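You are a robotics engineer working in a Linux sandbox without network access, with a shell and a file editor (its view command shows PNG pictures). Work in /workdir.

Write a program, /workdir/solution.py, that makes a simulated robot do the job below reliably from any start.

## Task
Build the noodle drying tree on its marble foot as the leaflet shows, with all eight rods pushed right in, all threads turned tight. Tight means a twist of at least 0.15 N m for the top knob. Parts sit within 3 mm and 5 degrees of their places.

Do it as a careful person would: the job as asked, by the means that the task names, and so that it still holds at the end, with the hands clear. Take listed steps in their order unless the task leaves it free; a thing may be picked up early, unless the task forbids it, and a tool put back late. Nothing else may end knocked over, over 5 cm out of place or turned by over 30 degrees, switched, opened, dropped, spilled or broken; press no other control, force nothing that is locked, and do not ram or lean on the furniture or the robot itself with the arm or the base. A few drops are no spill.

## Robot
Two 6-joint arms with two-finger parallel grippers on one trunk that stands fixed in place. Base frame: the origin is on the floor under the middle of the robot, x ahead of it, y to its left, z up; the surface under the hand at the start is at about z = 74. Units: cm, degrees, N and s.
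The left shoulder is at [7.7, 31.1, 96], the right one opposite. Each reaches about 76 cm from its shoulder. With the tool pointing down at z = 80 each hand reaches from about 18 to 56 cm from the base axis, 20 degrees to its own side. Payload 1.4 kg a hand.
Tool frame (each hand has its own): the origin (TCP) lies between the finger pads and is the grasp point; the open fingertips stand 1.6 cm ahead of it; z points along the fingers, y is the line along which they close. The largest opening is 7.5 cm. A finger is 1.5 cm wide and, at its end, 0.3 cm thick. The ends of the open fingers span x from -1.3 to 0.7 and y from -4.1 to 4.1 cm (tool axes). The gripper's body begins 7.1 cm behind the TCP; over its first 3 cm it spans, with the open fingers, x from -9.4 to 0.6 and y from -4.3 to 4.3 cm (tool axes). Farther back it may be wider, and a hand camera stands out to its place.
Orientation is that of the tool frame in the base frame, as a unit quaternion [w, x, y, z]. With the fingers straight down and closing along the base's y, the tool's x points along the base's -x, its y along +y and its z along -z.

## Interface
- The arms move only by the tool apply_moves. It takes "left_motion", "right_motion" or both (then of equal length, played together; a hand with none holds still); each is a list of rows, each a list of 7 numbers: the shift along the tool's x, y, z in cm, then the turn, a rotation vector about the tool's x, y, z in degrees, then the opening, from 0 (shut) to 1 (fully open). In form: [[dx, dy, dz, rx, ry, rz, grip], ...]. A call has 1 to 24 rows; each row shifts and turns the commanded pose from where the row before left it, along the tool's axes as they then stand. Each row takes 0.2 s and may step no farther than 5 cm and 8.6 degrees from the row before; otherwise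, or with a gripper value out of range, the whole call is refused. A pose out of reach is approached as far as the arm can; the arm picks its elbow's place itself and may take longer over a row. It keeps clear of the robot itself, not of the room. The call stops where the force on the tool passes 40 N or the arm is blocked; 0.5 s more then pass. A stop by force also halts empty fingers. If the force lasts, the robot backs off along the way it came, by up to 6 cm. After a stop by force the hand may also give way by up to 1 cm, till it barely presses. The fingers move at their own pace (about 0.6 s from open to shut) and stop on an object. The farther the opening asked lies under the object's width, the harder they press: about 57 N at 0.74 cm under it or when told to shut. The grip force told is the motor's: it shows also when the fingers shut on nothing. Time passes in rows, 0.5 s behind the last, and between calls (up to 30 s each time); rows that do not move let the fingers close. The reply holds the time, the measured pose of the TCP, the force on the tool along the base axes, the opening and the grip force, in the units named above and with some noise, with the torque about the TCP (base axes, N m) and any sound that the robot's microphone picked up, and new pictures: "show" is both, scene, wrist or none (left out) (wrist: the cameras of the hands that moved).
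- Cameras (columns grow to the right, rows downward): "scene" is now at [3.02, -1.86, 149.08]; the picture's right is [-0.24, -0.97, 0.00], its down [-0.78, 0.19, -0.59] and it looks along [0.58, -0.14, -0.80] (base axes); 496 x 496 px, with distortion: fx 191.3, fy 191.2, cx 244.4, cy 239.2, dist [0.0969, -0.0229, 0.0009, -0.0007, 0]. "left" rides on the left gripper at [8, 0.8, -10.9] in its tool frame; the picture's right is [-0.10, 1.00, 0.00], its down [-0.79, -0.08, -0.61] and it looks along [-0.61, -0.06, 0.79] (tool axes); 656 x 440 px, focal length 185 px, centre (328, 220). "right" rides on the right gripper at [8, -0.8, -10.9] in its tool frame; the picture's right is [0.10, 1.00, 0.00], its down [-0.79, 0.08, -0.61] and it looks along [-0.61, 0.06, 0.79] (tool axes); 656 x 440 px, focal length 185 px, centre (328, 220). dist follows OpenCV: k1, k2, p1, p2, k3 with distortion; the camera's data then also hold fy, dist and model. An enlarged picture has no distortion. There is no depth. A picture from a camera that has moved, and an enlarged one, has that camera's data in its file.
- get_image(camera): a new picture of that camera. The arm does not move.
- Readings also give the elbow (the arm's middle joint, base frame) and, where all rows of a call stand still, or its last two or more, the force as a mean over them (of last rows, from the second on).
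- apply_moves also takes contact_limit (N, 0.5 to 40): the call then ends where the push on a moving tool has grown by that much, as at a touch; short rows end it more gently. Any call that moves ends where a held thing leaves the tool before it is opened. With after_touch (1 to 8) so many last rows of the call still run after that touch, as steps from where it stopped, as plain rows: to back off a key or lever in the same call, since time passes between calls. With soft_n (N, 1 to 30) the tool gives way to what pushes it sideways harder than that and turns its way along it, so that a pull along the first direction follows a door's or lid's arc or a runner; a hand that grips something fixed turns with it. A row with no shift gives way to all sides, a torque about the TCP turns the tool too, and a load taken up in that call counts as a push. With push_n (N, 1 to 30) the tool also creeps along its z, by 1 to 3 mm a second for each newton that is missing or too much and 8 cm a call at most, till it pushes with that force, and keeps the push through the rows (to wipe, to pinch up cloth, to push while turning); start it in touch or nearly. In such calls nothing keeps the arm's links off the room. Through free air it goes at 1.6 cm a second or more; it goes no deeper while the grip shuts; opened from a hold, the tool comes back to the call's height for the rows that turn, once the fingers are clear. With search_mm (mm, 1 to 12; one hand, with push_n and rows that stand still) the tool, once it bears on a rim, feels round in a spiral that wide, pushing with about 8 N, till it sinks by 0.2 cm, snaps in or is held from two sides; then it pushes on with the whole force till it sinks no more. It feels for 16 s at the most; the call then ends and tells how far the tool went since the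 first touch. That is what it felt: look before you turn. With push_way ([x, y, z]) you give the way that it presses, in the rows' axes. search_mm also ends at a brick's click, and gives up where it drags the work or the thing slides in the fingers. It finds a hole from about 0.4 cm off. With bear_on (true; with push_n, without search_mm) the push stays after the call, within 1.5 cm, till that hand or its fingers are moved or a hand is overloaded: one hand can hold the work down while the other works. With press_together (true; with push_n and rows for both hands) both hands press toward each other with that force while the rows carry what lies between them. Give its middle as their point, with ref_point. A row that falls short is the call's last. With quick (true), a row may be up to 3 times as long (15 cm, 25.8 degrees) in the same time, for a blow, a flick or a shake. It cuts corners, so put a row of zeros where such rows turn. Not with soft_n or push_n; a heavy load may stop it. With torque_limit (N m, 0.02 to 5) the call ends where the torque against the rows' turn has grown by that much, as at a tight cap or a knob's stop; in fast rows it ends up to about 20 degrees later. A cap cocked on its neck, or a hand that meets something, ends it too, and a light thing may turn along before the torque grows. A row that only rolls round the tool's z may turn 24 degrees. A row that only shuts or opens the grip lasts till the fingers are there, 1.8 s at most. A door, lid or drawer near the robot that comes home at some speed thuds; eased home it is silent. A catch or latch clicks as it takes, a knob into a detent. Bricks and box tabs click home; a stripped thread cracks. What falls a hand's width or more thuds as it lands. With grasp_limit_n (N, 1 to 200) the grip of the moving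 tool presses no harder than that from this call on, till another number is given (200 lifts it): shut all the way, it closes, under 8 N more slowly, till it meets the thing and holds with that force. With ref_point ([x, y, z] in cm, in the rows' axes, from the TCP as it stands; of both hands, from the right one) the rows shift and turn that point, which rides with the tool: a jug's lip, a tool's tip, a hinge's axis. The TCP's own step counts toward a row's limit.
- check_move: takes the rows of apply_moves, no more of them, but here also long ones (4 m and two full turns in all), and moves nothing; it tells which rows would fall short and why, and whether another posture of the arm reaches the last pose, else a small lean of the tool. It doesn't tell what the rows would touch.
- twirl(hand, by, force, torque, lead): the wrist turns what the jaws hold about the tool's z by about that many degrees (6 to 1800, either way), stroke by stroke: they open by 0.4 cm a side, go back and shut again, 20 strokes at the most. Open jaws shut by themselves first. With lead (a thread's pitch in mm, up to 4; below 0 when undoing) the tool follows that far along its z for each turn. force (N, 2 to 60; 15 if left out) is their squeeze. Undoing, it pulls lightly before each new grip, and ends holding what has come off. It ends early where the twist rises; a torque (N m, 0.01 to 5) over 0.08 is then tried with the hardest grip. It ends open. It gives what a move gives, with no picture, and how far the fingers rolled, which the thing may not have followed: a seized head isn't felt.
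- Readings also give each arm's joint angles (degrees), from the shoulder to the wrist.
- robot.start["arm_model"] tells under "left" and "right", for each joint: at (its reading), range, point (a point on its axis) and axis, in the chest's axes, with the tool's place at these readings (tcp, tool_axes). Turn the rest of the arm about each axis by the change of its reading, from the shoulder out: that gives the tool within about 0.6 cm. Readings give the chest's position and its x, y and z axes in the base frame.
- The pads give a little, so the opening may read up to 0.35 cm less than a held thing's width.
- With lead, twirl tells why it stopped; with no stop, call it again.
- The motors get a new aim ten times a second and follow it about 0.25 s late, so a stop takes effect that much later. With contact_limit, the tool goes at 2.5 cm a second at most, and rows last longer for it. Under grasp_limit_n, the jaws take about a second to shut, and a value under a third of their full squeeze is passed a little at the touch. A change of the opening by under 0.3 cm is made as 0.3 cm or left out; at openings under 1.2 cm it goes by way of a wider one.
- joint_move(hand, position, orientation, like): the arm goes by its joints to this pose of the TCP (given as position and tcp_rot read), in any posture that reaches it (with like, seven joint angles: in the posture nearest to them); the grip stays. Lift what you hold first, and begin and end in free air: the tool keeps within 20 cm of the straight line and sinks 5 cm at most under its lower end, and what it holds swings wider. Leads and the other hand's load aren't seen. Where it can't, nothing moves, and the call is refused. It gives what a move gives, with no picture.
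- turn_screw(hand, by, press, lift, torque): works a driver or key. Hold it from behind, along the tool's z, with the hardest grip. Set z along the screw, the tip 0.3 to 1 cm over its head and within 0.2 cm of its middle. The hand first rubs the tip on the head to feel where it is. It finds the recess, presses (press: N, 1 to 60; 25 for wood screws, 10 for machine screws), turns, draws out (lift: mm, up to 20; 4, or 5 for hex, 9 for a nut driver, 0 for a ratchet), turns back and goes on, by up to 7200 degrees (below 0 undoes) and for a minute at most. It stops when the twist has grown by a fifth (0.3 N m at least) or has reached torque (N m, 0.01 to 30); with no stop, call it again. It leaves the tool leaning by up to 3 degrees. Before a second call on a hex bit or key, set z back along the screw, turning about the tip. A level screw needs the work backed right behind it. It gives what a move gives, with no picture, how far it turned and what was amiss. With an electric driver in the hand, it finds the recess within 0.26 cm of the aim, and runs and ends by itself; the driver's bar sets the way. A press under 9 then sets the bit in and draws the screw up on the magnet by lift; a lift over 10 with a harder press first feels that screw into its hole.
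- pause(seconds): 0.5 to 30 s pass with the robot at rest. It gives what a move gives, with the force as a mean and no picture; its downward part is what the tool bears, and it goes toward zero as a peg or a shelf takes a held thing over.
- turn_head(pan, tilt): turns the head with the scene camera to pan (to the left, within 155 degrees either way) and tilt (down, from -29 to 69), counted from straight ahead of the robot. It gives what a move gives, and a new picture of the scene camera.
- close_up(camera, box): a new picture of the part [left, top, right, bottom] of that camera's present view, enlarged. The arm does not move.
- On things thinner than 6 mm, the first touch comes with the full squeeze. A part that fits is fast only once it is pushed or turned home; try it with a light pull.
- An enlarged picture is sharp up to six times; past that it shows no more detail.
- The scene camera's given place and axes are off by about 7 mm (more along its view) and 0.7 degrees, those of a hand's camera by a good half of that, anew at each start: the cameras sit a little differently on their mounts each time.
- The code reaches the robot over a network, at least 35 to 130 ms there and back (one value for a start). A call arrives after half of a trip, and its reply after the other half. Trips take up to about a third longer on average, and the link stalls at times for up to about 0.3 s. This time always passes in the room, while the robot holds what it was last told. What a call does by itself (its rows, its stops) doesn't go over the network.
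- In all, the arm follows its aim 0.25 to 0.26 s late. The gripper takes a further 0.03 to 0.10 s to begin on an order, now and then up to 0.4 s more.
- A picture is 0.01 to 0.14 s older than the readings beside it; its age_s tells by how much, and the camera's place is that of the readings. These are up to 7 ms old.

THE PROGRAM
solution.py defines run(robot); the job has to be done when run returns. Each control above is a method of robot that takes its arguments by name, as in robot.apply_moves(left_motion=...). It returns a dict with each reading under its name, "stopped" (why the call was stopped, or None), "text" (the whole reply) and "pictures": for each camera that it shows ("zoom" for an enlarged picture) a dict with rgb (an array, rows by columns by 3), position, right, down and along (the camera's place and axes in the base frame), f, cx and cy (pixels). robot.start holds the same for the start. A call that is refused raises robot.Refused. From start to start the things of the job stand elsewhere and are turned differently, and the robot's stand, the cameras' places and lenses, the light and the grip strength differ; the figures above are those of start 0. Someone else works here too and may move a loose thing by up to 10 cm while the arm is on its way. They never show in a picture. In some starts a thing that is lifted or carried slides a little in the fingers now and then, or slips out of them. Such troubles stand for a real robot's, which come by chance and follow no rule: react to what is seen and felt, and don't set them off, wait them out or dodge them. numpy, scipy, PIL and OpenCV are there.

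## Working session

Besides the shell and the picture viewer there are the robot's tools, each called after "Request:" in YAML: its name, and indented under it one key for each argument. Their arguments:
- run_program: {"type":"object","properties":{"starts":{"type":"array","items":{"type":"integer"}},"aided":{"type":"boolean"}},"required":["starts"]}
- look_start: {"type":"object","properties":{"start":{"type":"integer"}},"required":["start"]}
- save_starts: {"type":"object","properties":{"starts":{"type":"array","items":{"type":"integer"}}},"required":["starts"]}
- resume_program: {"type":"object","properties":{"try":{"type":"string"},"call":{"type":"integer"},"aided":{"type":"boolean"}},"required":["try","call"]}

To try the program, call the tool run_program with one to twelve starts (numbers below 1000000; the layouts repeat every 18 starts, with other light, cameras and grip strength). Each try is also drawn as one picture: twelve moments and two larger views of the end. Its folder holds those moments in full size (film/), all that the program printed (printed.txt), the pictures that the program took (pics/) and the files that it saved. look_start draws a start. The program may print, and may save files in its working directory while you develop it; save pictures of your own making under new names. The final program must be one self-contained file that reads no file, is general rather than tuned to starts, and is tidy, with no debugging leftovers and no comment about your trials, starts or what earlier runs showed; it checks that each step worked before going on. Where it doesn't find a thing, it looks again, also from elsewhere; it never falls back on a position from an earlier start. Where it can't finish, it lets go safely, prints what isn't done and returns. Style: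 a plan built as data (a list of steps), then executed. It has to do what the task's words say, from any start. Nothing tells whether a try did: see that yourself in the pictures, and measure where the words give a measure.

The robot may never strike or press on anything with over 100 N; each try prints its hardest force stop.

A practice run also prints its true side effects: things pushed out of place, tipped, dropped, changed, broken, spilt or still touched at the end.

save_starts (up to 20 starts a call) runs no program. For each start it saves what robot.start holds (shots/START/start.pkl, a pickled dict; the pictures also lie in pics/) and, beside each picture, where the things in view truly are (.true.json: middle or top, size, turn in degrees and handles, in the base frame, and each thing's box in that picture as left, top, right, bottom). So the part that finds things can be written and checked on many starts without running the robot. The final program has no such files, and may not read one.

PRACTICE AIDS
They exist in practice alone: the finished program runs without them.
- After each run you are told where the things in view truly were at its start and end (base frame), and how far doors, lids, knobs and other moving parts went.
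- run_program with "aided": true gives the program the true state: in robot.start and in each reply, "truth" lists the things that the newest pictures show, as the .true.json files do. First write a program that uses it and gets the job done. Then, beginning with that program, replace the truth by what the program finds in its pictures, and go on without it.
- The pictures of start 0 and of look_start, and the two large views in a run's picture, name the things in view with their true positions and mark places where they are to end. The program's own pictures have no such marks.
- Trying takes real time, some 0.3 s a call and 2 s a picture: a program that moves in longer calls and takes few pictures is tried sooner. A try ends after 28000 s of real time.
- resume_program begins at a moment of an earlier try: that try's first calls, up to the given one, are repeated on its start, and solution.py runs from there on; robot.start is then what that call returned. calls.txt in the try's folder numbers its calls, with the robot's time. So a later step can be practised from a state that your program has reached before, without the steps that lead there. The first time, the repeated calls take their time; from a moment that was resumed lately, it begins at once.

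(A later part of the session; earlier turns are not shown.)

View /tmp/a.png

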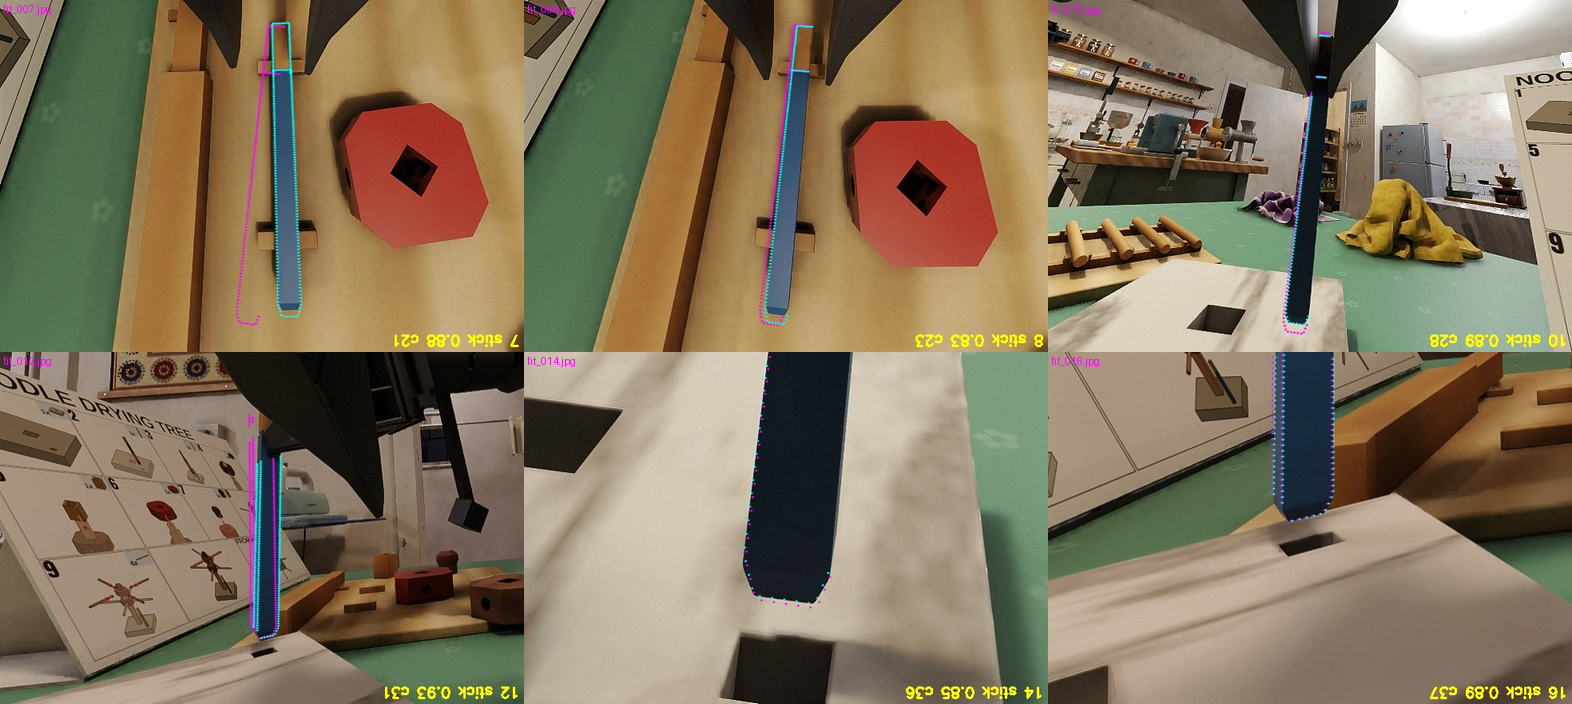

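```bash
cd /workdir; ls; wc -l src/*.py dev/*.py; cat dev/mk.sh dev/head.py
```

```text
__pycache__
dev
layouts.py
pics
runs
shots
solution.py
src
start0
    96 src/a_geom.py
   156 src/b_shape.py
    91 src/c_parts.py
   175 src/c_view.py
    68 src/d_kin.py
   133 src/e_belief.py
   131 src/f_plan.py
   140 src/g_arm.py
   112 src/h_cell.py
    97 src/i_hold.py
    51 src/i_watch.py
    50 src/j_skills.py
   122 src/k_fit.py
    17 src/l_steps.py
    48 dev/base0.py
    48 dev/e1.py
    16 dev/e2.py
    24 dev/e3.py
    44 dev/e4.py
    23 dev/e5.py
    29 dev/e6.py
    19 dev/e_b.py
    10 dev/e_common.py
    58 dev/e_dbg.py
     9 dev/head.py
    17 dev/kin0.py
    69 dev/load.py
    14 dev/mont.py
    17 dev/t1.py
    19 dev/t10.py
    23 dev/t11.py
    19 dev/t12.py
     7 dev/t13.py
    15 dev/t14.py
    21 dev/t15.py
    14 dev/t16.py
    15 dev/t17.py
     9 dev/t18.py
    17 dev/t19.py
    17 dev/t2.py
    23 dev/t3.py
    45 dev/t4.py
     6 dev/t5.py
    12 dev/t6.py
    13 dev/t7.py
    37 dev/t8.py
    47 dev/t9.py
     8 dev/txt.py
  2251 total
#!/bin/bash
# usage: mk.sh main.py  -> solution.py = head + src + main
cd /workdir
( cat dev/head.py; for f in src/*.py; do echo; echo; cat $f; done; echo; cat "$@" ) > solution.py
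python3 -m py_compile solution.py
import functools
import itertools
from dataclasses import dataclass, field

import cv2
import numpy as np
from scipy.optimize import least_squares
from scipy.spatial import ConvexHull
from scipy.spatial.transform import Rotation
```

```bash
cd /workdir; cat src/a_geom.py src/b_shape.py src/c_parts.py
```

```text
# ---------------------------------------------------------------- geometry

X, Y, Z = np.eye(3)


def unit(v):
    v = np.asarray(v, float)
    return v / np.maximum(np.linalg.norm(v, axis=-1, keepdims=True), 1e-12)


def rot(degrees):
    """Rotation matrix of a rotation vector given in degrees."""
    return cv2.Rodrigues(np.radians(np.asarray(degrees, float)))[0]


def rotvec(R):
    return np.degrees(Rotation.from_matrix(R[:3, :3]).as_rotvec())


def pose(p=(0, 0, 0), R=None):
    T = np.eye(4)
    T[:3, 3] = p
    if R is not None:
        T[:3, :3] = R[:3, :3]
    return T


def shift(x=0.0, y=0.0, z=0.0):
    return pose((x, y, z))


def turn(axis, degrees):
    return pose(R=rot(np.asarray(axis, float) * degrees))


def inv(T):
    return pose(-T[:3, :3].T @ T[:3, 3], T[:3, :3].T)


def apply(T, points):
    return np.asarray(points, float) @ T[:3, :3].T + T[:3, 3]


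def nudged(T, d):
    """T shifted by d[:3] and turned about its own origin by d[3:], in the outer axes."""
    return pose(T[:3, 3] + d[:3], rot(d[3:6]) @ T[:3, :3])


def offset(T, base):
    """The nudge that takes base to T."""
    return np.r_[T[:3, 3] - base[:3, 3], rotvec(T[:3, :3] @ base[:3, :3].T)]


def frame(p, z, x=X):
    """Pose at p with its z axis along z and its x axis as near to x as can be."""
    z = unit(z)
    if np.linalg.norm(np.cross(z, x)) < 1e-6:
        x = np.roll(x, 1)
    y = unit(np.cross(z, x))
    return pose(p, np.column_stack([np.cross(y, z), y, z]))


def heading(v):
    return float(np.degrees(np.arctan2(v[1], v[0])))


def level(degrees):
    return np.array([np.cos(np.radians(degrees)), np.sin(np.radians(degrees)), 0.0])


def angle(a, b):
    return float(np.degrees(np.arccos(np.clip(unit(a) @ unit(b), -1, 1))))


def wrap(degrees, period=360.0):
    return (degrees + period / 2) % period - period / 2


def norm(v):
    return float(np.linalg.norm(v))


def twice(T):
    """The rotation of T, for both halves of a nudge."""
    return np.kron(np.eye(2), T[:3, :3])


def doubt(shifts, turns, axes=np.eye(3)):
    """Covariance of a nudge, from standard deviations in cm and degrees along some axes."""
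    deviations = np.r_[np.broadcast_to(shifts, 3), np.broadcast_to(turns, 3)]
    return twice(axes) @ np.diag(deviations ** 2.0) @ twice(axes).T


def firmness(shifts, turns, axes=np.eye(3)):
    """The inverse of that covariance; a deviation may be infinite."""
    return doubt(1 / np.asarray(shifts, float), 1 / np.asarray(turns, float), axes)
# ---------------------------------------------------------------- shapes

class Convex:
    """The convex hull of some points, as planes."""

    def __init__(self, points):
        self.points = np.asarray(points, float)
        planes = np.unique(ConvexHull(self.points).equations.round(6), axis=0)
        self.normals, self.offsets = planes[:, :3], planes[:, 3]
        self.low, self.high = self.points.min(axis=0), self.points.max(axis=0)

    def hides(self, points, eye, grow):
        """Which of the points it hides from the eye, when grown by so much."""
        start = points @ self.normals.T + self.offsets - grow
        rate = (eye - points) @ self.normals.T
        cross = -start / np.where(np.abs(rate) < 1e-9, 1e-9, rate)
        enter = np.where(rate < 0, cross, 0).max(axis=1)
        leave = np.where(rate >= 0, cross, 1).min(axis=1)
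        return np.maximum(enter, 0) < np.minimum(leave, 1)

    def distance(self, points):
        return (points @ self.normals.T + self.offsets).max(axis=-1)


def square(side, centre=(0, 0), degrees=0.0):
    corners = [level(degrees + 45 + 90 * k)[:2] * side / np.sqrt(2) for k in range(4)]
    return np.array(corners) + centre


def circle(radius, count=16):
    return np.array([level(360 * k / count)[:2] * radius for k in range(count)])


def at_height(outline, z):
    return np.column_stack([outline, np.full(len(outline), float(z))])


def block(xs, ys, zs):
    return Convex(list(itertools.product(xs, ys, zs)))


class Shape:
    """A rigid thing as the cameras see it: points on its edges, round flanks, solid pieces."""

    def __init__(self, spacing=0.15, bare=False):
        self.spacing, self.bare = spacing, bare
        self.edges = np.zeros((0, 4, 3))
        self.flanks = np.zeros((0, 3))
        self.solids = []

    def edge(self, a, b, face, other_face):
        count = max(2, int(norm(b - a) / self.spacing))
        rows = [[a + (b - a) * (k + 0.5) / count, unit(b - a), unit(face), unit(other_face)]
                for k in range(count)]
        self.edges = np.concatenate([self.edges, rows])

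    def prism(self, outline, low, high, ends=(True, True), hollow=False):
        """The edges of an upright prism, or of a hole of that form."""
        for a, b, c in zip(outline, np.roll(outline, -1, 0), np.roll(outline, -2, 0)):
            bottom, top = at_height([a, b, c], low), at_height([a, b, c], high)
            side, following = np.cross(np.diff(top, axis=0), Z) * (-1 if hollow else 1)
            if high > low:
                self.edge(bottom[1], top[1], side, following)
            if ends[0]:
                self.edge(bottom[0], bottom[1], side, -Z)
            if ends[1]:
                self.edge(top[0], top[1], side, Z)
        return self

    def tower(self, profile):
        """A square body about z from (side, height) points."""
        rings = [at_height(square(side), z) for side, z in profile]
        bands = [np.cross(np.roll(a, -1, 0) - a, b - a) for a, b in zip(rings, rings[1:])]
        faces = [[-Z] * 4] + bands + [[Z] * 4]
        for k, ring in enumerate(rings):
            for j in range(4):
                self.edge(ring[j], ring[(j + 1) % 4], faces[k][j], faces[k + 1][j])
        for a, b, band in zip(rings, rings[1:], bands):
            if b[0, 2] > a[0, 2]:
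                self.solids.append(Convex(np.vstack([a, b])))
                for j in range(4):
                    self.edge(a[j], b[j], band[j - 1], band[j])
        return self

    def solid(self, outline, low, high):
        self.solids.append(Convex(np.vstack([at_height(outline, low), at_height(outline, high)])))
        return self

    def walls(self, outline, hole, low, high):
        """Solid pieces between an outline and a square hole in it."""
        for a, b in zip(hole, np.roll(hole, -1, 0)):
            out = unit(a + b - 2 * hole.mean(axis=0))
            depth = (outline - a) @ out
            points = list(outline[depth > 0])
            for p, q, u, v in zip(outline, np.roll(outline, -1, 0), depth, np.roll(depth, -1)):
                if u * v < 0:
                    points.append(p + (q - p) * u / (u - v))
            self.solid(np.array(points), low, high)
        return self

    def ring(self, T, radius, slopes, count=28):
        """A circular edge about T's z between two faces, given as (outward, upward) normals."""
        rows = []
        for k in range(count):
            out = level(360 * k / count)
            faces = [unit(out * r + Z * z) for r, z in slopes]
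            rows.append(np.array([out * radius, np.cross(Z, out), *faces]) @ T[:3, :3].T)
            rows[-1][0] += T[:3, 3]
        self.edges = np.concatenate([self.edges, rows])
        return self

    def lathe(self, profile, rims=()):
        """A round body about z from (radius, height) points, with edges at the named ones."""
        profile = np.array(profile, float)
        steps = np.diff(profile, axis=0)
        faces = [(0, -1)] + [(dz, -dr) for dr, dz in steps] + [(0, 1)]
        for k in rims:
            self.ring(shift(z=profile[k, 1]), profile[k, 0], faces[k:k + 2])
        for (r, z), (dr, dz) in zip(profile, steps):
            if dz > 0:
                count = max(1, int(dz / self.spacing))
                part = (np.arange(count) + 0.5) / count
                rows = np.column_stack([r + dr * part, z + dz * part, np.full(count, dr / dz)])
                self.flanks = np.vstack([self.flanks, rows])
                self.solids.append(Convex(np.vstack([at_height(circle(r), z),
                                                     at_height(circle(r + dr), z + dz)])))
        return self

    def outline(self, eye):
        """Points and tangents of the edges that face an eye given in the shape's own frame."""
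        points, tangents, first, second = self.edges.transpose(1, 0, 2)
        sight = unit(eye - points)
        facing = np.sort([(sight * first).sum(1), (sight * second).sum(1)], axis=0)
        creased = (first * second).sum(1) < 0.85
        shown = (facing[1] > 0.1) & ((facing[0] < 0.02) | ((facing[0] > 0.1) & creased))
        points, tangents = [points[shown]], [tangents[shown]]
        radius, height, slope = self.flanks.T
        cosine = (radius + slope * (eye[2] - height)) / max(norm(eye[:2]), 1e-6)
        real = np.abs(cosine) < 0.97
        for side in (-1, 1):
            phi = np.arctan2(eye[1], eye[0]) + side * np.arccos(cosine[real])
            out = np.column_stack([np.cos(phi), np.sin(phi), 0 * phi])
            points.append(out * radius[real, None] + height[real, None] * Z)
            tangents.append(unit(out * slope[real, None] + Z))
        return np.vstack(points), np.vstack(tangents)

    def hides(self, T, points, eye, grow):
        back = inv(T)
        points, eye = apply(back, points), apply(back, eye)
        hidden = np.zeros(len(points), bool)
        for solid in self.solids:
            hidden |= solid.hides(points, eye, grow)
        return hidden

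    def corners(self):
        return np.vstack([solid.points for solid in self.solids])
# ---------------------------------------------------------------- the parts and the hand

TABLE = 74.0
FOOT_HEIGHT, POST_HOLE_DEPTH, STICK_HOLE_DEPTH = 3.2, 2.5, 2.2
STICK_HOLE = (5.0, -5.0)
SHOULDER, POST_TOP, POST_LENGTH = 15.0, 23.7, 24.9
HUB_HEIGHT, SPACER_HEIGHT, KNOB_HEIGHT = 2.6, 3.4, 3.4
ROD_LENGTH, ROD_DEPTH = 14.0, 1.8


def foot_shape():
    """Origin in the middle of the top face."""
    shape = Shape(0.3).prism(square(15), -FOOT_HEIGHT, 0)
    shape.walls(square(15), square(2.48), -FOOT_HEIGHT, 0)
    shape.spacing = 0.12
    shape.prism(square(2.48), -POST_HOLE_DEPTH, 0, (False, True), hollow=True)
    return shape.prism(square(1.09, STICK_HOLE), -STICK_HOLE_DEPTH, 0, (False, True), hollow=True)


def stick_shape():
    """Origin at the blue end."""
    return Shape(0.12).tower([(0.7, 0), (1, 0.4), (1, 14)]).prism(square(1), 11.1, 11.1, (True, False))


def post_shape():
    """Origin at the thick end."""
    profile = [(2.4, 0), (2.4, SHOULDER), (1.6, SHOULDER), (1.6, POST_TOP - 0.3), (1.2, POST_TOP)]
    return Shape(0.15).tower(profile).lathe([(0.4, POST_TOP), (0.4, POST_LENGTH)], rims=(1,))


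def hub_shape(hole_turn):
    """Origin in the middle of the underside; the rods' holes face along x and y."""
    outline = np.array([apply(turn(Z, 90 * k), (3, y, 0))[:2] for k in range(4) for y in (-1.8, 1.8)])
    hole = square(1.66, degrees=hole_turn)
    shape = Shape(0.15).prism(outline, 0, HUB_HEIGHT).prism(hole, 0, HUB_HEIGHT, hollow=True)
    for k in range(4):
        mouth = frame(level(90 * k) * 3 + Z * HUB_HEIGHT / 2, level(90 * k))
        shape.ring(mouth, 0.52, [(0, 1), (0, -1)])
    return shape.walls(outline, hole, 0, HUB_HEIGHT)


def spacer_shape():
    shape = Shape(0.1).prism(square(2.57), 0, SPACER_HEIGHT)
    shape.prism(square(1.67), 0, SPACER_HEIGHT, hollow=True)
    return shape.walls(square(2.57), square(1.67), 0, SPACER_HEIGHT)


def knob_shape():
    profile = [(1.3, 0), (1.3, 1.3), (1.5, 1.55), (1.66, 2.55), (0.86, KNOB_HEIGHT)]
    return Shape(0.08).lathe(profile, rims=(0, 2, 3, 4))


def rod_shape():
    profile = [(0.38, 0), (0.5, 0.12), (0.5, ROD_LENGTH - 0.12), (0.38, ROD_LENGTH)]
    return Shape(0.2).lathe(profile, rims=(0, 3))


SHAPES = {'foot': foot_shape(), 'stick': stick_shape(), 'post': post_shape(),
          'dark hub': hub_shape(0), 'spacer': spacer_shape(), 'red hub': hub_shape(45),
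          'knob': knob_shape(), 'rod': rod_shape()}


def kind_of(name):
    return name.rstrip(' 0123456789')


def shape_of(name):
    return SHAPES[kind_of(name)]


OPEN = 7.5
FINGER_SECTIONS = [(1.6, -0.6, 0, 0.3), (0.9, -1.0, 0, 0.4), (-1.1, -2.8, 0.05, 0.75),
                   (-4.0, -5.6, 0.2, 1.95), (-6.5, -9.4, 0.3, 2.9)]
FINGER_EDGES = [((0.58, 0.33, 1.2), (0.59, 0.70, -0.9)), ((0.63, 1.03, -1.9), (0.64, 2.16, -4.6)),
                ((-0.95, -0.04, 0.9), (-4.15, 0.16, -2.6)), ((0.58, 0.04, 1.6), (0.58, 0.18, 1.6))]


@functools.cache
def gripper_shape(gap):
    """The gripper in the tool frame: the fingers' outlines and all that blocks a view."""
    shape = Shape(0.12, bare=True)
    for side in (-1, 1):
        for a, b in np.add(FINGER_EDGES, (0, gap / 2, 0)) * (1, side, 1):
            shape.edge(a, b, X - Z, Z - X)
        for pair in zip(FINGER_SECTIONS, FINGER_SECTIONS[1:]):
            shape.solids.append(Convex([(x, side * (gap / 2 + y), z) for z, back, *ys in pair
                                        for x in (back, 0.65) for y in ys]))
    half = max(4.3, gap / 2 + 2.9)
    shape.solids.append(block((-9.4, 0.65), (-half, half), (-9.8, -6.3)))
    shape.solids.append(block((-7.4, -1.4), (-3, 3), (-22, -9.8)))
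    return shape
```

```bash
cd /workdir; cat src/c_view.py src/d_kin.py src/e_belief.py
```

```text
# ---------------------------------------------------------------- pictures and edge fitting

class View:
    """A picture, the pose of its camera and the things that may stand in its way."""

    def __init__(self, picture, camera, name=None):
        self.rgb = np.ascontiguousarray(picture['rgb'])
        self.f, self.centre = picture['f'], np.array([picture['cx'], picture['cy']]) - 0.5
        self.camera, self.name, self.screens = camera, name, []
        self.size = np.array(self.rgb.shape[1::-1])
        self.slopes = {}

    def project(self, points):
        local = apply(inv(self.camera), points)
        return local[..., :2] / np.maximum(local[..., 2:], 0.5) * self.f + self.centre

    def ray(self, pixel):
        local = np.concatenate([(pixel - self.centre) / self.f, np.ones_like(pixel[..., :1])], -1)
        return unit(local @ self.camera[:3, :3].T)

    def at_level(self, pixel, z):
        ray, eye = self.ray(np.asarray(pixel, float)), self.camera[:3, 3]
        return eye + ray * (z - eye[2]) / ray[..., 2:]

    def inside(self, pixels, margin=3):
        return np.all((pixels > margin) & (pixels < self.size - 1 - margin), axis=-1)

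    def slope(self, blur):
        """The picture's gradients along columns and rows, in lightness and two colour axes."""
        if blur not in self.slopes:
            smooth = cv2.GaussianBlur(self.rgb.astype(np.float32), (0, 0), blur)
            mix = np.array([[0.33, 0.34, 0.33], [0.9, -0.9, 0], [0.4, 0.4, -0.8]], np.float32)
            tones = np.log(smooth + 35) @ mix.T * (100 * blur)
            self.slopes[blur] = [cv2.Sobel(tones, -1, *order, scale=1 / 8)
                                 for order in ((1, 0), (0, 1))]
        return self.slopes[blur]

    def strength(self, pixels, normals, blur, along=(0,)):
        """How clearly an edge with the given normal runs through each pixel (rows of pixels)."""
        nx, ny = normals[..., 0, None], normals[..., 1, None]
        tangents = normals[..., ::-1] * (-1, 1)
        gx = gy = 0
        for step in along:
            at = (pixels + tangents * step).astype(np.float32)
            columns, rows = (cv2.remap(s, at, None, cv2.INTER_LINEAR) for s in self.slope(blur))
            gx, gy = gx + columns / len(along), gy + rows / len(along)
        across = np.linalg.norm(gx * nx + gy * ny, axis=-1)
        return np.maximum(across - np.linalg.norm(gy * nx - gx * ny, axis=-1), 0)

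    def visible(self, shape, T):
        """The edge points of a shape at T that show in this picture, with their tangents."""
        eye = self.camera[:3, 3]
        points, tangents = shape.outline(apply(inv(T), eye))
        keep = self.inside(self.project(apply(T, points)))
        points, tangents = points[keep], tangents[keep]
        own = [] if shape.bare else [(shape, T, -0.015)]
        for screen, place, grow in own + self.screens:
            keep = ~screen.hides(place, apply(T, points), eye, grow)
            points, tangents = points[keep], tangents[keep]
        return points, tangents

    def trace(self, T, points, tangents):
        """Pixels of edge points and the edges' normals there."""
        pixels = self.project(apply(T, points))
        run = unit(self.project(apply(T, points + 0.01 * tangents)) - pixels)
        return pixels, run[:, ::-1] * (1, -1)

    def rates(self, T, points, normals):
        """Pixels that edge points move along their normals for each unit of a nudge of T."""
        world = apply(T, points)
        local = apply(inv(self.camera), world)
        push = np.column_stack([normals, -(normals * local[:, :2]).sum(1) / local[:, 2]])
        push = (push * self.f / local[:, 2:]) @ self.camera[:3, :3].T
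        return np.hstack([push, np.radians(np.cross(world - T[:3, 3], push))])


def nearest_edges(view, pixels, normals, reach):
    """Distance along each normal to the likeliest edge, and a weight for it."""
    span = int(np.ceil(2.5 * reach)) + 1
    steps = np.arange(-span, span + 1.0)
    lines = pixels[:, None] + normals[:, None] * steps[:, None]
    blur = 1.0 if reach < 5 else 1.8
    power = view.strength(lines, normals[:, None], blur, (-2, 0, 2))
    left, mid, right = power[:, :-2], power[:, 1:-1], power[:, 2:]
    peak = (mid > left) & (mid >= right)
    place = steps[1:-1] + 0.5 * (left - right) / np.minimum(left - 2 * mid + right, -1e-6) * peak
    weight = peak * mid ** 2 / (mid ** 2 + 2.0 ** 2)
    liking = weight * mid ** 0.3 * np.exp(-0.5 * (place / reach) ** 2)
    rows, best = np.arange(len(pixels)), liking.argmax(axis=1)
    return place[rows, best], weight[rows, best]


@dataclass
class Fit:
    pose: np.ndarray
    information: np.ndarray
    support: float
    count: int


def refine(views, shape, T, prior, belief, reaches=(8, 5, 3, 2, 1.2, 1.0)):
    """Fit a shape's pose to the edges in the views, starting at T and drawn toward prior."""
    information, support, count = np.zeros((6, 6)), 0.0, 0
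    for reach in reaches:
        rates, gaps, weights = [], [], []
        for view in views:
            points, tangents = view.visible(shape, T)
            if len(points):
                pixels, normals = view.trace(T, points, tangents)
                gap, weight = nearest_edges(view, pixels, normals, reach)
                rates.append(view.rates(T, points, normals))
                gaps.append(gap)
                weights.append(weight)
        if not rates:
            return Fit(T, np.zeros((6, 6)), 0.0, 0)
        rates, gaps, weights = np.vstack(rates), np.concatenate(gaps), np.concatenate(weights)
        step, drift, count = np.zeros(6), offset(T, prior), len(gaps)
        for _ in range(4):
            trust = weights / (1 + ((gaps - rates @ step) / (0.7 * reach)) ** 2) ** 2
            scaled = rates * (trust * min(0.25, 25 / count) / (0.5 * reach) ** 2)[:, None]
            information = scaled.T @ rates
            step = np.linalg.solve(information + belief, scaled.T @ gaps - belief @ drift)
        T = nudged(T, step)
        support = float(np.mean(weights * np.exp(-0.5 * ((gaps - rates @ step) / 1.2) ** 2)))
    return Fit(T, information, support, count)


def edge_scores(view, shape, T, nudges, blur):
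    """How well the shape's edges are borne out by the picture after each of some nudges."""
    points, tangents = view.visible(shape, T)
    some = slice(None, None, max(1, len(points) // 100))
    points, tangents = points[some], tangents[some]
    if not len(points):
        return np.zeros(len(nudges))
    arms = points @ T[:3, :3].T
    moved = np.einsum('kij,nj->kni', Rotation.from_rotvec(nudges[:, 3:], degrees=True).as_matrix(), arms)
    pixels = view.project(moved + T[:3, 3] + nudges[:, None, :3])
    power = view.strength(pixels, view.trace(T, points, tangents)[1][None], blur)
    return (power / (power + 3.0)).mean(axis=1)


def locate(views, shape, prior, cov, tries=4):
    """The best fit of a shape within about three standard deviations of a prior pose."""
    belief, root = np.linalg.inv(cov), np.linalg.cholesky(cov)
    draws = np.random.default_rng(0).normal(size=(1500, 6))
    draws[0] = 0

    def scores(T, nudges, blur):
        away = np.einsum('ki,ij,kj->k', *(lambda d: (d, belief, d))(nudges + offset(T, prior)))
        return np.mean([edge_scores(v, shape, T, nudges, blur) for v in views], axis=0) - 0.002 * away

    width = 0.0
    for view in views:
        points, tangents = view.visible(shape, prior)
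        if len(points):
            rates = view.rates(prior, points, view.trace(prior, points, tangents)[1])
            width = max(width, float(np.sqrt(((rates @ root) ** 2).sum(axis=1).mean())))
    blur = 6.0 if width > 16 else 3.0 if width > 5 else 1.8
    nudges = 1.3 * draws @ root.T
    fits = []
    for k in np.argsort(-scores(prior, nudges, blur))[:tries]:
        T = nudged(prior, nudges[k])
        for scale, finer in ((0.4, max(blur / 2, 1.8)), (0.15, 1.8)):
            near = scale * draws[:300] @ root.T
            T = nudged(T, near[scores(T, near, finer).argmax()])
        fits.append(refine(views, shape, T, prior, belief, (6, 4, 2.5, 1.5) if width > 5 else (3, 2)))
    best = max(fits, key=lambda f: f.support - 0.002 * offset(f.pose, prior) @ belief @ offset(f.pose, prior))
    return refine(views, shape, best.pose, prior, belief, (2, 1.2, 1.0))


def unbiased(fit, prior, cov):
    """The fit with the prior's pull taken out, for a filter that holds that prior itself."""
    pull = np.linalg.solve(cov, offset(fit.pose, prior))
    step = np.linalg.solve(fit.information + 0.05 * np.linalg.inv(cov), pull)
    return Fit(nudged(fit.pose, step), fit.information, fit.support, fit.count)
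# ---------------------------------------------------------------- the arms' kinematics

SIDE = {'left': 1, 'right': -1}
UPPER_ARM, FOREARM, WRIST, HAND = 26.4, (24.5, 6.0), 7.4, (16.63, 4.4)
JOINT_LOW = np.array([-148, -88, 2, -88, 2, -118.0])
JOINT_HIGH = np.array([173, 118, 175, 88, 178, 118.0])
TOOL_AXES = np.array([[0, 0, 1], [0, 1, 0], [-1, 0, 0.0]])
DOWN = np.diag([-1.0, 1.0, -1.0])


def arm_base(hand):
    return np.array([6.0, 30.0 * SIDE[hand], 96.0])


def links(hand, q):
    """The frames after each of the six joints, and the tool's."""
    side = SIDE[hand]
    joints = [(arm_base(hand), -side * Z, q[0]), ((2, 0, 0), Y, q[1]),
              ((0, 0, UPPER_ARM), Y, q[2] - 90), ((FOREARM[0], 0, FOREARM[1]), Y, q[3]),
              ((WRIST, 0, 0), side * Z, q[4] - 90), ((0, 0, 0), -side * X, q[5])]
    frames = [np.eye(4)]
    for place, axis, degrees in joints:
        frames.append(frames[-1] @ pose(place, rot(axis * degrees)))
    return frames[1:] + [frames[-1] @ pose((HAND[0], 0, -HAND[1]), TOOL_AXES)]


def joint_axes(hand):
    side = SIDE[hand]
    return np.array([-side * Z, Y, Y, Y, side * Z, -side * X])


def joints_for(hand, T):
    """Joint angles that put the tool at T; beyond the arm's length the elbow's goes negative."""
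    side = SIDE[hand]
    wrist = apply(T, (-HAND[1], 0, -HAND[0])) - arm_base(hand)
    swing = heading(wrist)
    axes = rot(-swing * Z) @ T[:3, :3] @ TOOL_AXES.T
    pitch = wrap(np.degrees(np.arctan2(-axes[2, 0], axes[0, 0])) - 45) + 45
    yaw = np.degrees(np.arcsin(np.clip(axes[1, 0], -1, 1)))
    roll = np.degrees(np.arctan2(-axes[1, 2], axes[1, 1]))
    out = np.hypot(wrist[0], wrist[1]) - 2 - WRIST * np.cos(np.radians(pitch))
    up = wrist[2] + WRIST * np.sin(np.radians(pitch))
    span, fore = np.hypot(out, up), np.hypot(*FOREARM)
    bend = np.arccos(np.clip((span ** 2 - UPPER_ARM ** 2 - fore ** 2) / (2 * UPPER_ARM * fore), -1, 1))
    shoulder = np.degrees(np.arctan2(out, up) - np.arctan2(fore * np.sin(bend),
                                                           UPPER_ARM + fore * np.cos(bend)))
    elbow = np.degrees(bend + np.arctan2(FOREARM[1], FOREARM[0]))
    elbow -= 20 * max(0.0, span - UPPER_ARM - fore)
    return np.array([-side * swing, shoulder, elbow, pitch - shoulder - elbow + 90,
                     90 + side * yaw, -side * roll])


def slack(q):
    """Degrees that the joints have to spare; elbow and wrist are to stay bent."""
    return float(min((q - JOINT_LOW).min(), (JOINT_HIGH - q).min(), (q[2] - 28) / 2,
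                     q[4] - 12, 168 - q[4]))


def aimed(p, bearing=0.0, pitch=0.0, roll=0.0):
    """Tool pose at p: fingers down, raised by pitch toward the bearing, then rolled."""
    return pose(p, rot(Z * bearing) @ rot(-Y * pitch) @ DOWN @ rot(Z * roll))


def jacobian(hand, q, point):
    """Motion of a point that rides with the tool, in metres and radians, per radian of each joint."""
    frames = np.array(links(hand, q)[:6])
    axes = np.einsum('kij,kj->ki', frames[:, :3, :3], joint_axes(hand))
    return np.hstack([np.cross(axes, point - frames[:, :3, 3]) / 100, axes]).T
# ---------------------------------------------------------------- what is known, and how well

LINK_MASSES = [(1, (0, 0, 13), 1.3), (2, (12, 0, 4), 1.0), (3, (4, 0, 2), 0.45),
               (4, (2, 0, 0), 0.4), (5, (8, 0, -1), 0.8)]
# An arm's errors: six joint offsets, the sag of four joints, and a nudge that holds only nearby.
ZEROS, SAG, LOCAL = slice(0, 6), slice(6, 10), slice(10, 16)
ARM_DOUBT = np.r_[0.6, 1.0, 1.2, 2.5, 2.0, 3.0, 0.05, 0.1, 0.3, 0.3, [0.06] * 3, [0.2] * 3]
USUAL_SAG = (0.05, 0.15, 0.45, 0.45)


def mount(hand):
    """Where a hand's camera is meant to sit in the tool frame."""
    side = SIDE[hand]
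    return frame((8, 0.8 * side, -10.9), (-0.6085, -0.0596 * side, 0.791), (-0.0975 * side, 0.995, 0))


def gravity_torques(hand, q):
    frames = np.array(links(hand, q)[:6])
    axes = np.einsum('kij,kj->ki', frames[:, :3, :3], joint_axes(hand))
    torques = np.zeros(6)
    for link, centre, mass in LINK_MASSES:
        levers = apply(frames[link], centre) - frames[:link + 1, :3, 3]
        torques[:link + 1] += (np.cross(levers, -0.0981 * mass * Z) * axes[:link + 1]).sum(axis=1)
    return torques


def lever(arm):
    """Turns a nudge about one point into the same nudge about a point that far away."""
    matrix = np.eye(6)
    matrix[:3, 3:] = np.radians(np.cross(np.eye(3), arm).T)
    return matrix


class Belief:
    """A Kalman filter over the arms' errors and the poses of cameras and things.

    Each pose is kept relative to a parent: the room, the head, a hand or another thing.
    """

    def __init__(self):
        self.values, self.slots, self.parents, self.cov = {}, {}, {}, np.zeros((0, 0))
        self.motors, self.head = {}, np.eye(4)
        for hand in SIDE:
            self.put(hand, np.r_[np.zeros(6), USUAL_SAG, np.zeros(6)], np.diag(ARM_DOUBT ** 2))
            self.put(hand + ' camera', mount(hand), doubt(0.35, 0.3), hand)
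        self.put('scene camera', np.eye(4), doubt((0.5, 0.5, 0.9), 0.5), 'head')

    def __getitem__(self, name):
        """The pose of something in the room."""
        if name is None or name == 'head':
            return self.head if name else np.eye(4)
        if name in SIDE:
            return nudged(links(name, self.joints(name))[-1], self.values[name][LOCAL])
        return self[self.parents[name]] @ self.values[name]

    def joint_errors(self, hand, q):
        errors = self.values[hand]
        return errors[ZEROS] + np.r_[0, errors[SAG], 0] * gravity_torques(hand, q)

    def joints(self, hand):
        return self.motors[hand] + self.joint_errors(hand, self.motors[hand])

    def motors_for(self, hand, T):
        """What the motors read when the tool truly is at T."""
        q = joints_for(hand, nudged(T, -self.values[hand][LOCAL]))
        return q - self.joint_errors(hand, q - self.joint_errors(hand, q))

    def moved(self, hand, motors):
        """Take in new motor readings; the farther the arm went, the less its local error holds."""
        kept = np.exp(-norm(motors - self.motors.get(hand, motors)) / 60)
        self.motors[hand] = motors
        local = np.arange(len(self.cov))[self.slots[hand]][LOCAL]
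        self.values[hand][LOCAL] *= kept
        self.cov[local] *= kept
        self.cov[:, local] *= kept
        self.cov[local, local] += (1 - kept ** 2) * ARM_DOUBT[LOCAL] ** 2

    def put(self, name, value, cov, parent=None):
        """Enter something anew, unrelated to all else."""
        if name not in self.slots:
            self.slots[name] = slice(len(self.cov), len(self.cov) + len(cov))
            self.cov = np.pad(self.cov, (0, len(cov)))
        slot = self.slots[name]
        self.cov[slot], self.cov[:, slot] = 0, 0
        self.values[name], self.parents[name], self.cov[slot, slot] = value, parent, cov

    def loosen(self, name, cov):
        """Allow for a thing having moved; cov is given in the room's axes."""
        slot, back = self.slots[name], twice(self[self.parents[name]]).T
        self.cov[slot, slot] += back @ cov @ back.T

    def rates(self, name, point):
        """The nudge about a point that something undergoes for a unit of each unknown."""
        rates = np.zeros((6, len(self.cov)))
        while name in self.slots:
            carry = lever(point - self[name][:3, 3])
            if name in SIDE:
                joints = jacobian(name, self.joints(name), point)
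                joints[:3] *= np.radians(100)
                sag = (joints * gravity_torques(name, self.motors[name]))[:, 1:5]
                rates[:, self.slots[name]] = np.hstack([joints, sag, carry])
            else:
                rates[:, self.slots[name]] = carry @ twice(self[self.parents[name]])
            name = self.parents[name]
        return rates

    def between(self, name, other):
        point = self[name][:3, 3]
        return self.rates(name, point) - self.rates(other, point)

    def doubt(self, name, other=None):
        """Covariance of where something is in relation to something else."""
        rates = self.between(name, other)
        return rates @ self.cov @ rates.T + doubt(0.002, 0.01)

    def attach(self, name, parent):
        """From now on a thing goes with a new parent."""
        change = np.eye(len(self.cov))
        change[self.slots[name]] = twice(self[parent]).T @ self.between(name, parent)
        self.cov = change @ self.cov @ change.T
        self.values[name], self.parents[name] = inv(self[parent]) @ self[name], parent

    def relate(self, name, other, T, information, noise=0.0):
        """Take in that something is at T, supposing that the other is where it is believed to be."""
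        rates, miss = self.between(name, other), offset(T, self[name])
        shared = self.cov @ rates.T
        gain = shared @ information @ np.linalg.inv(np.eye(6) + (rates @ shared + noise) @ information)
        step = gain @ miss
        self.cov -= gain @ shared.T
        self.cov = (self.cov + self.cov.T) / 2
        for key, value in self.values.items():
            part = step[self.slots[key]]
            self.values[key] = nudged(value, part) if value.ndim == 2 else value + part
```

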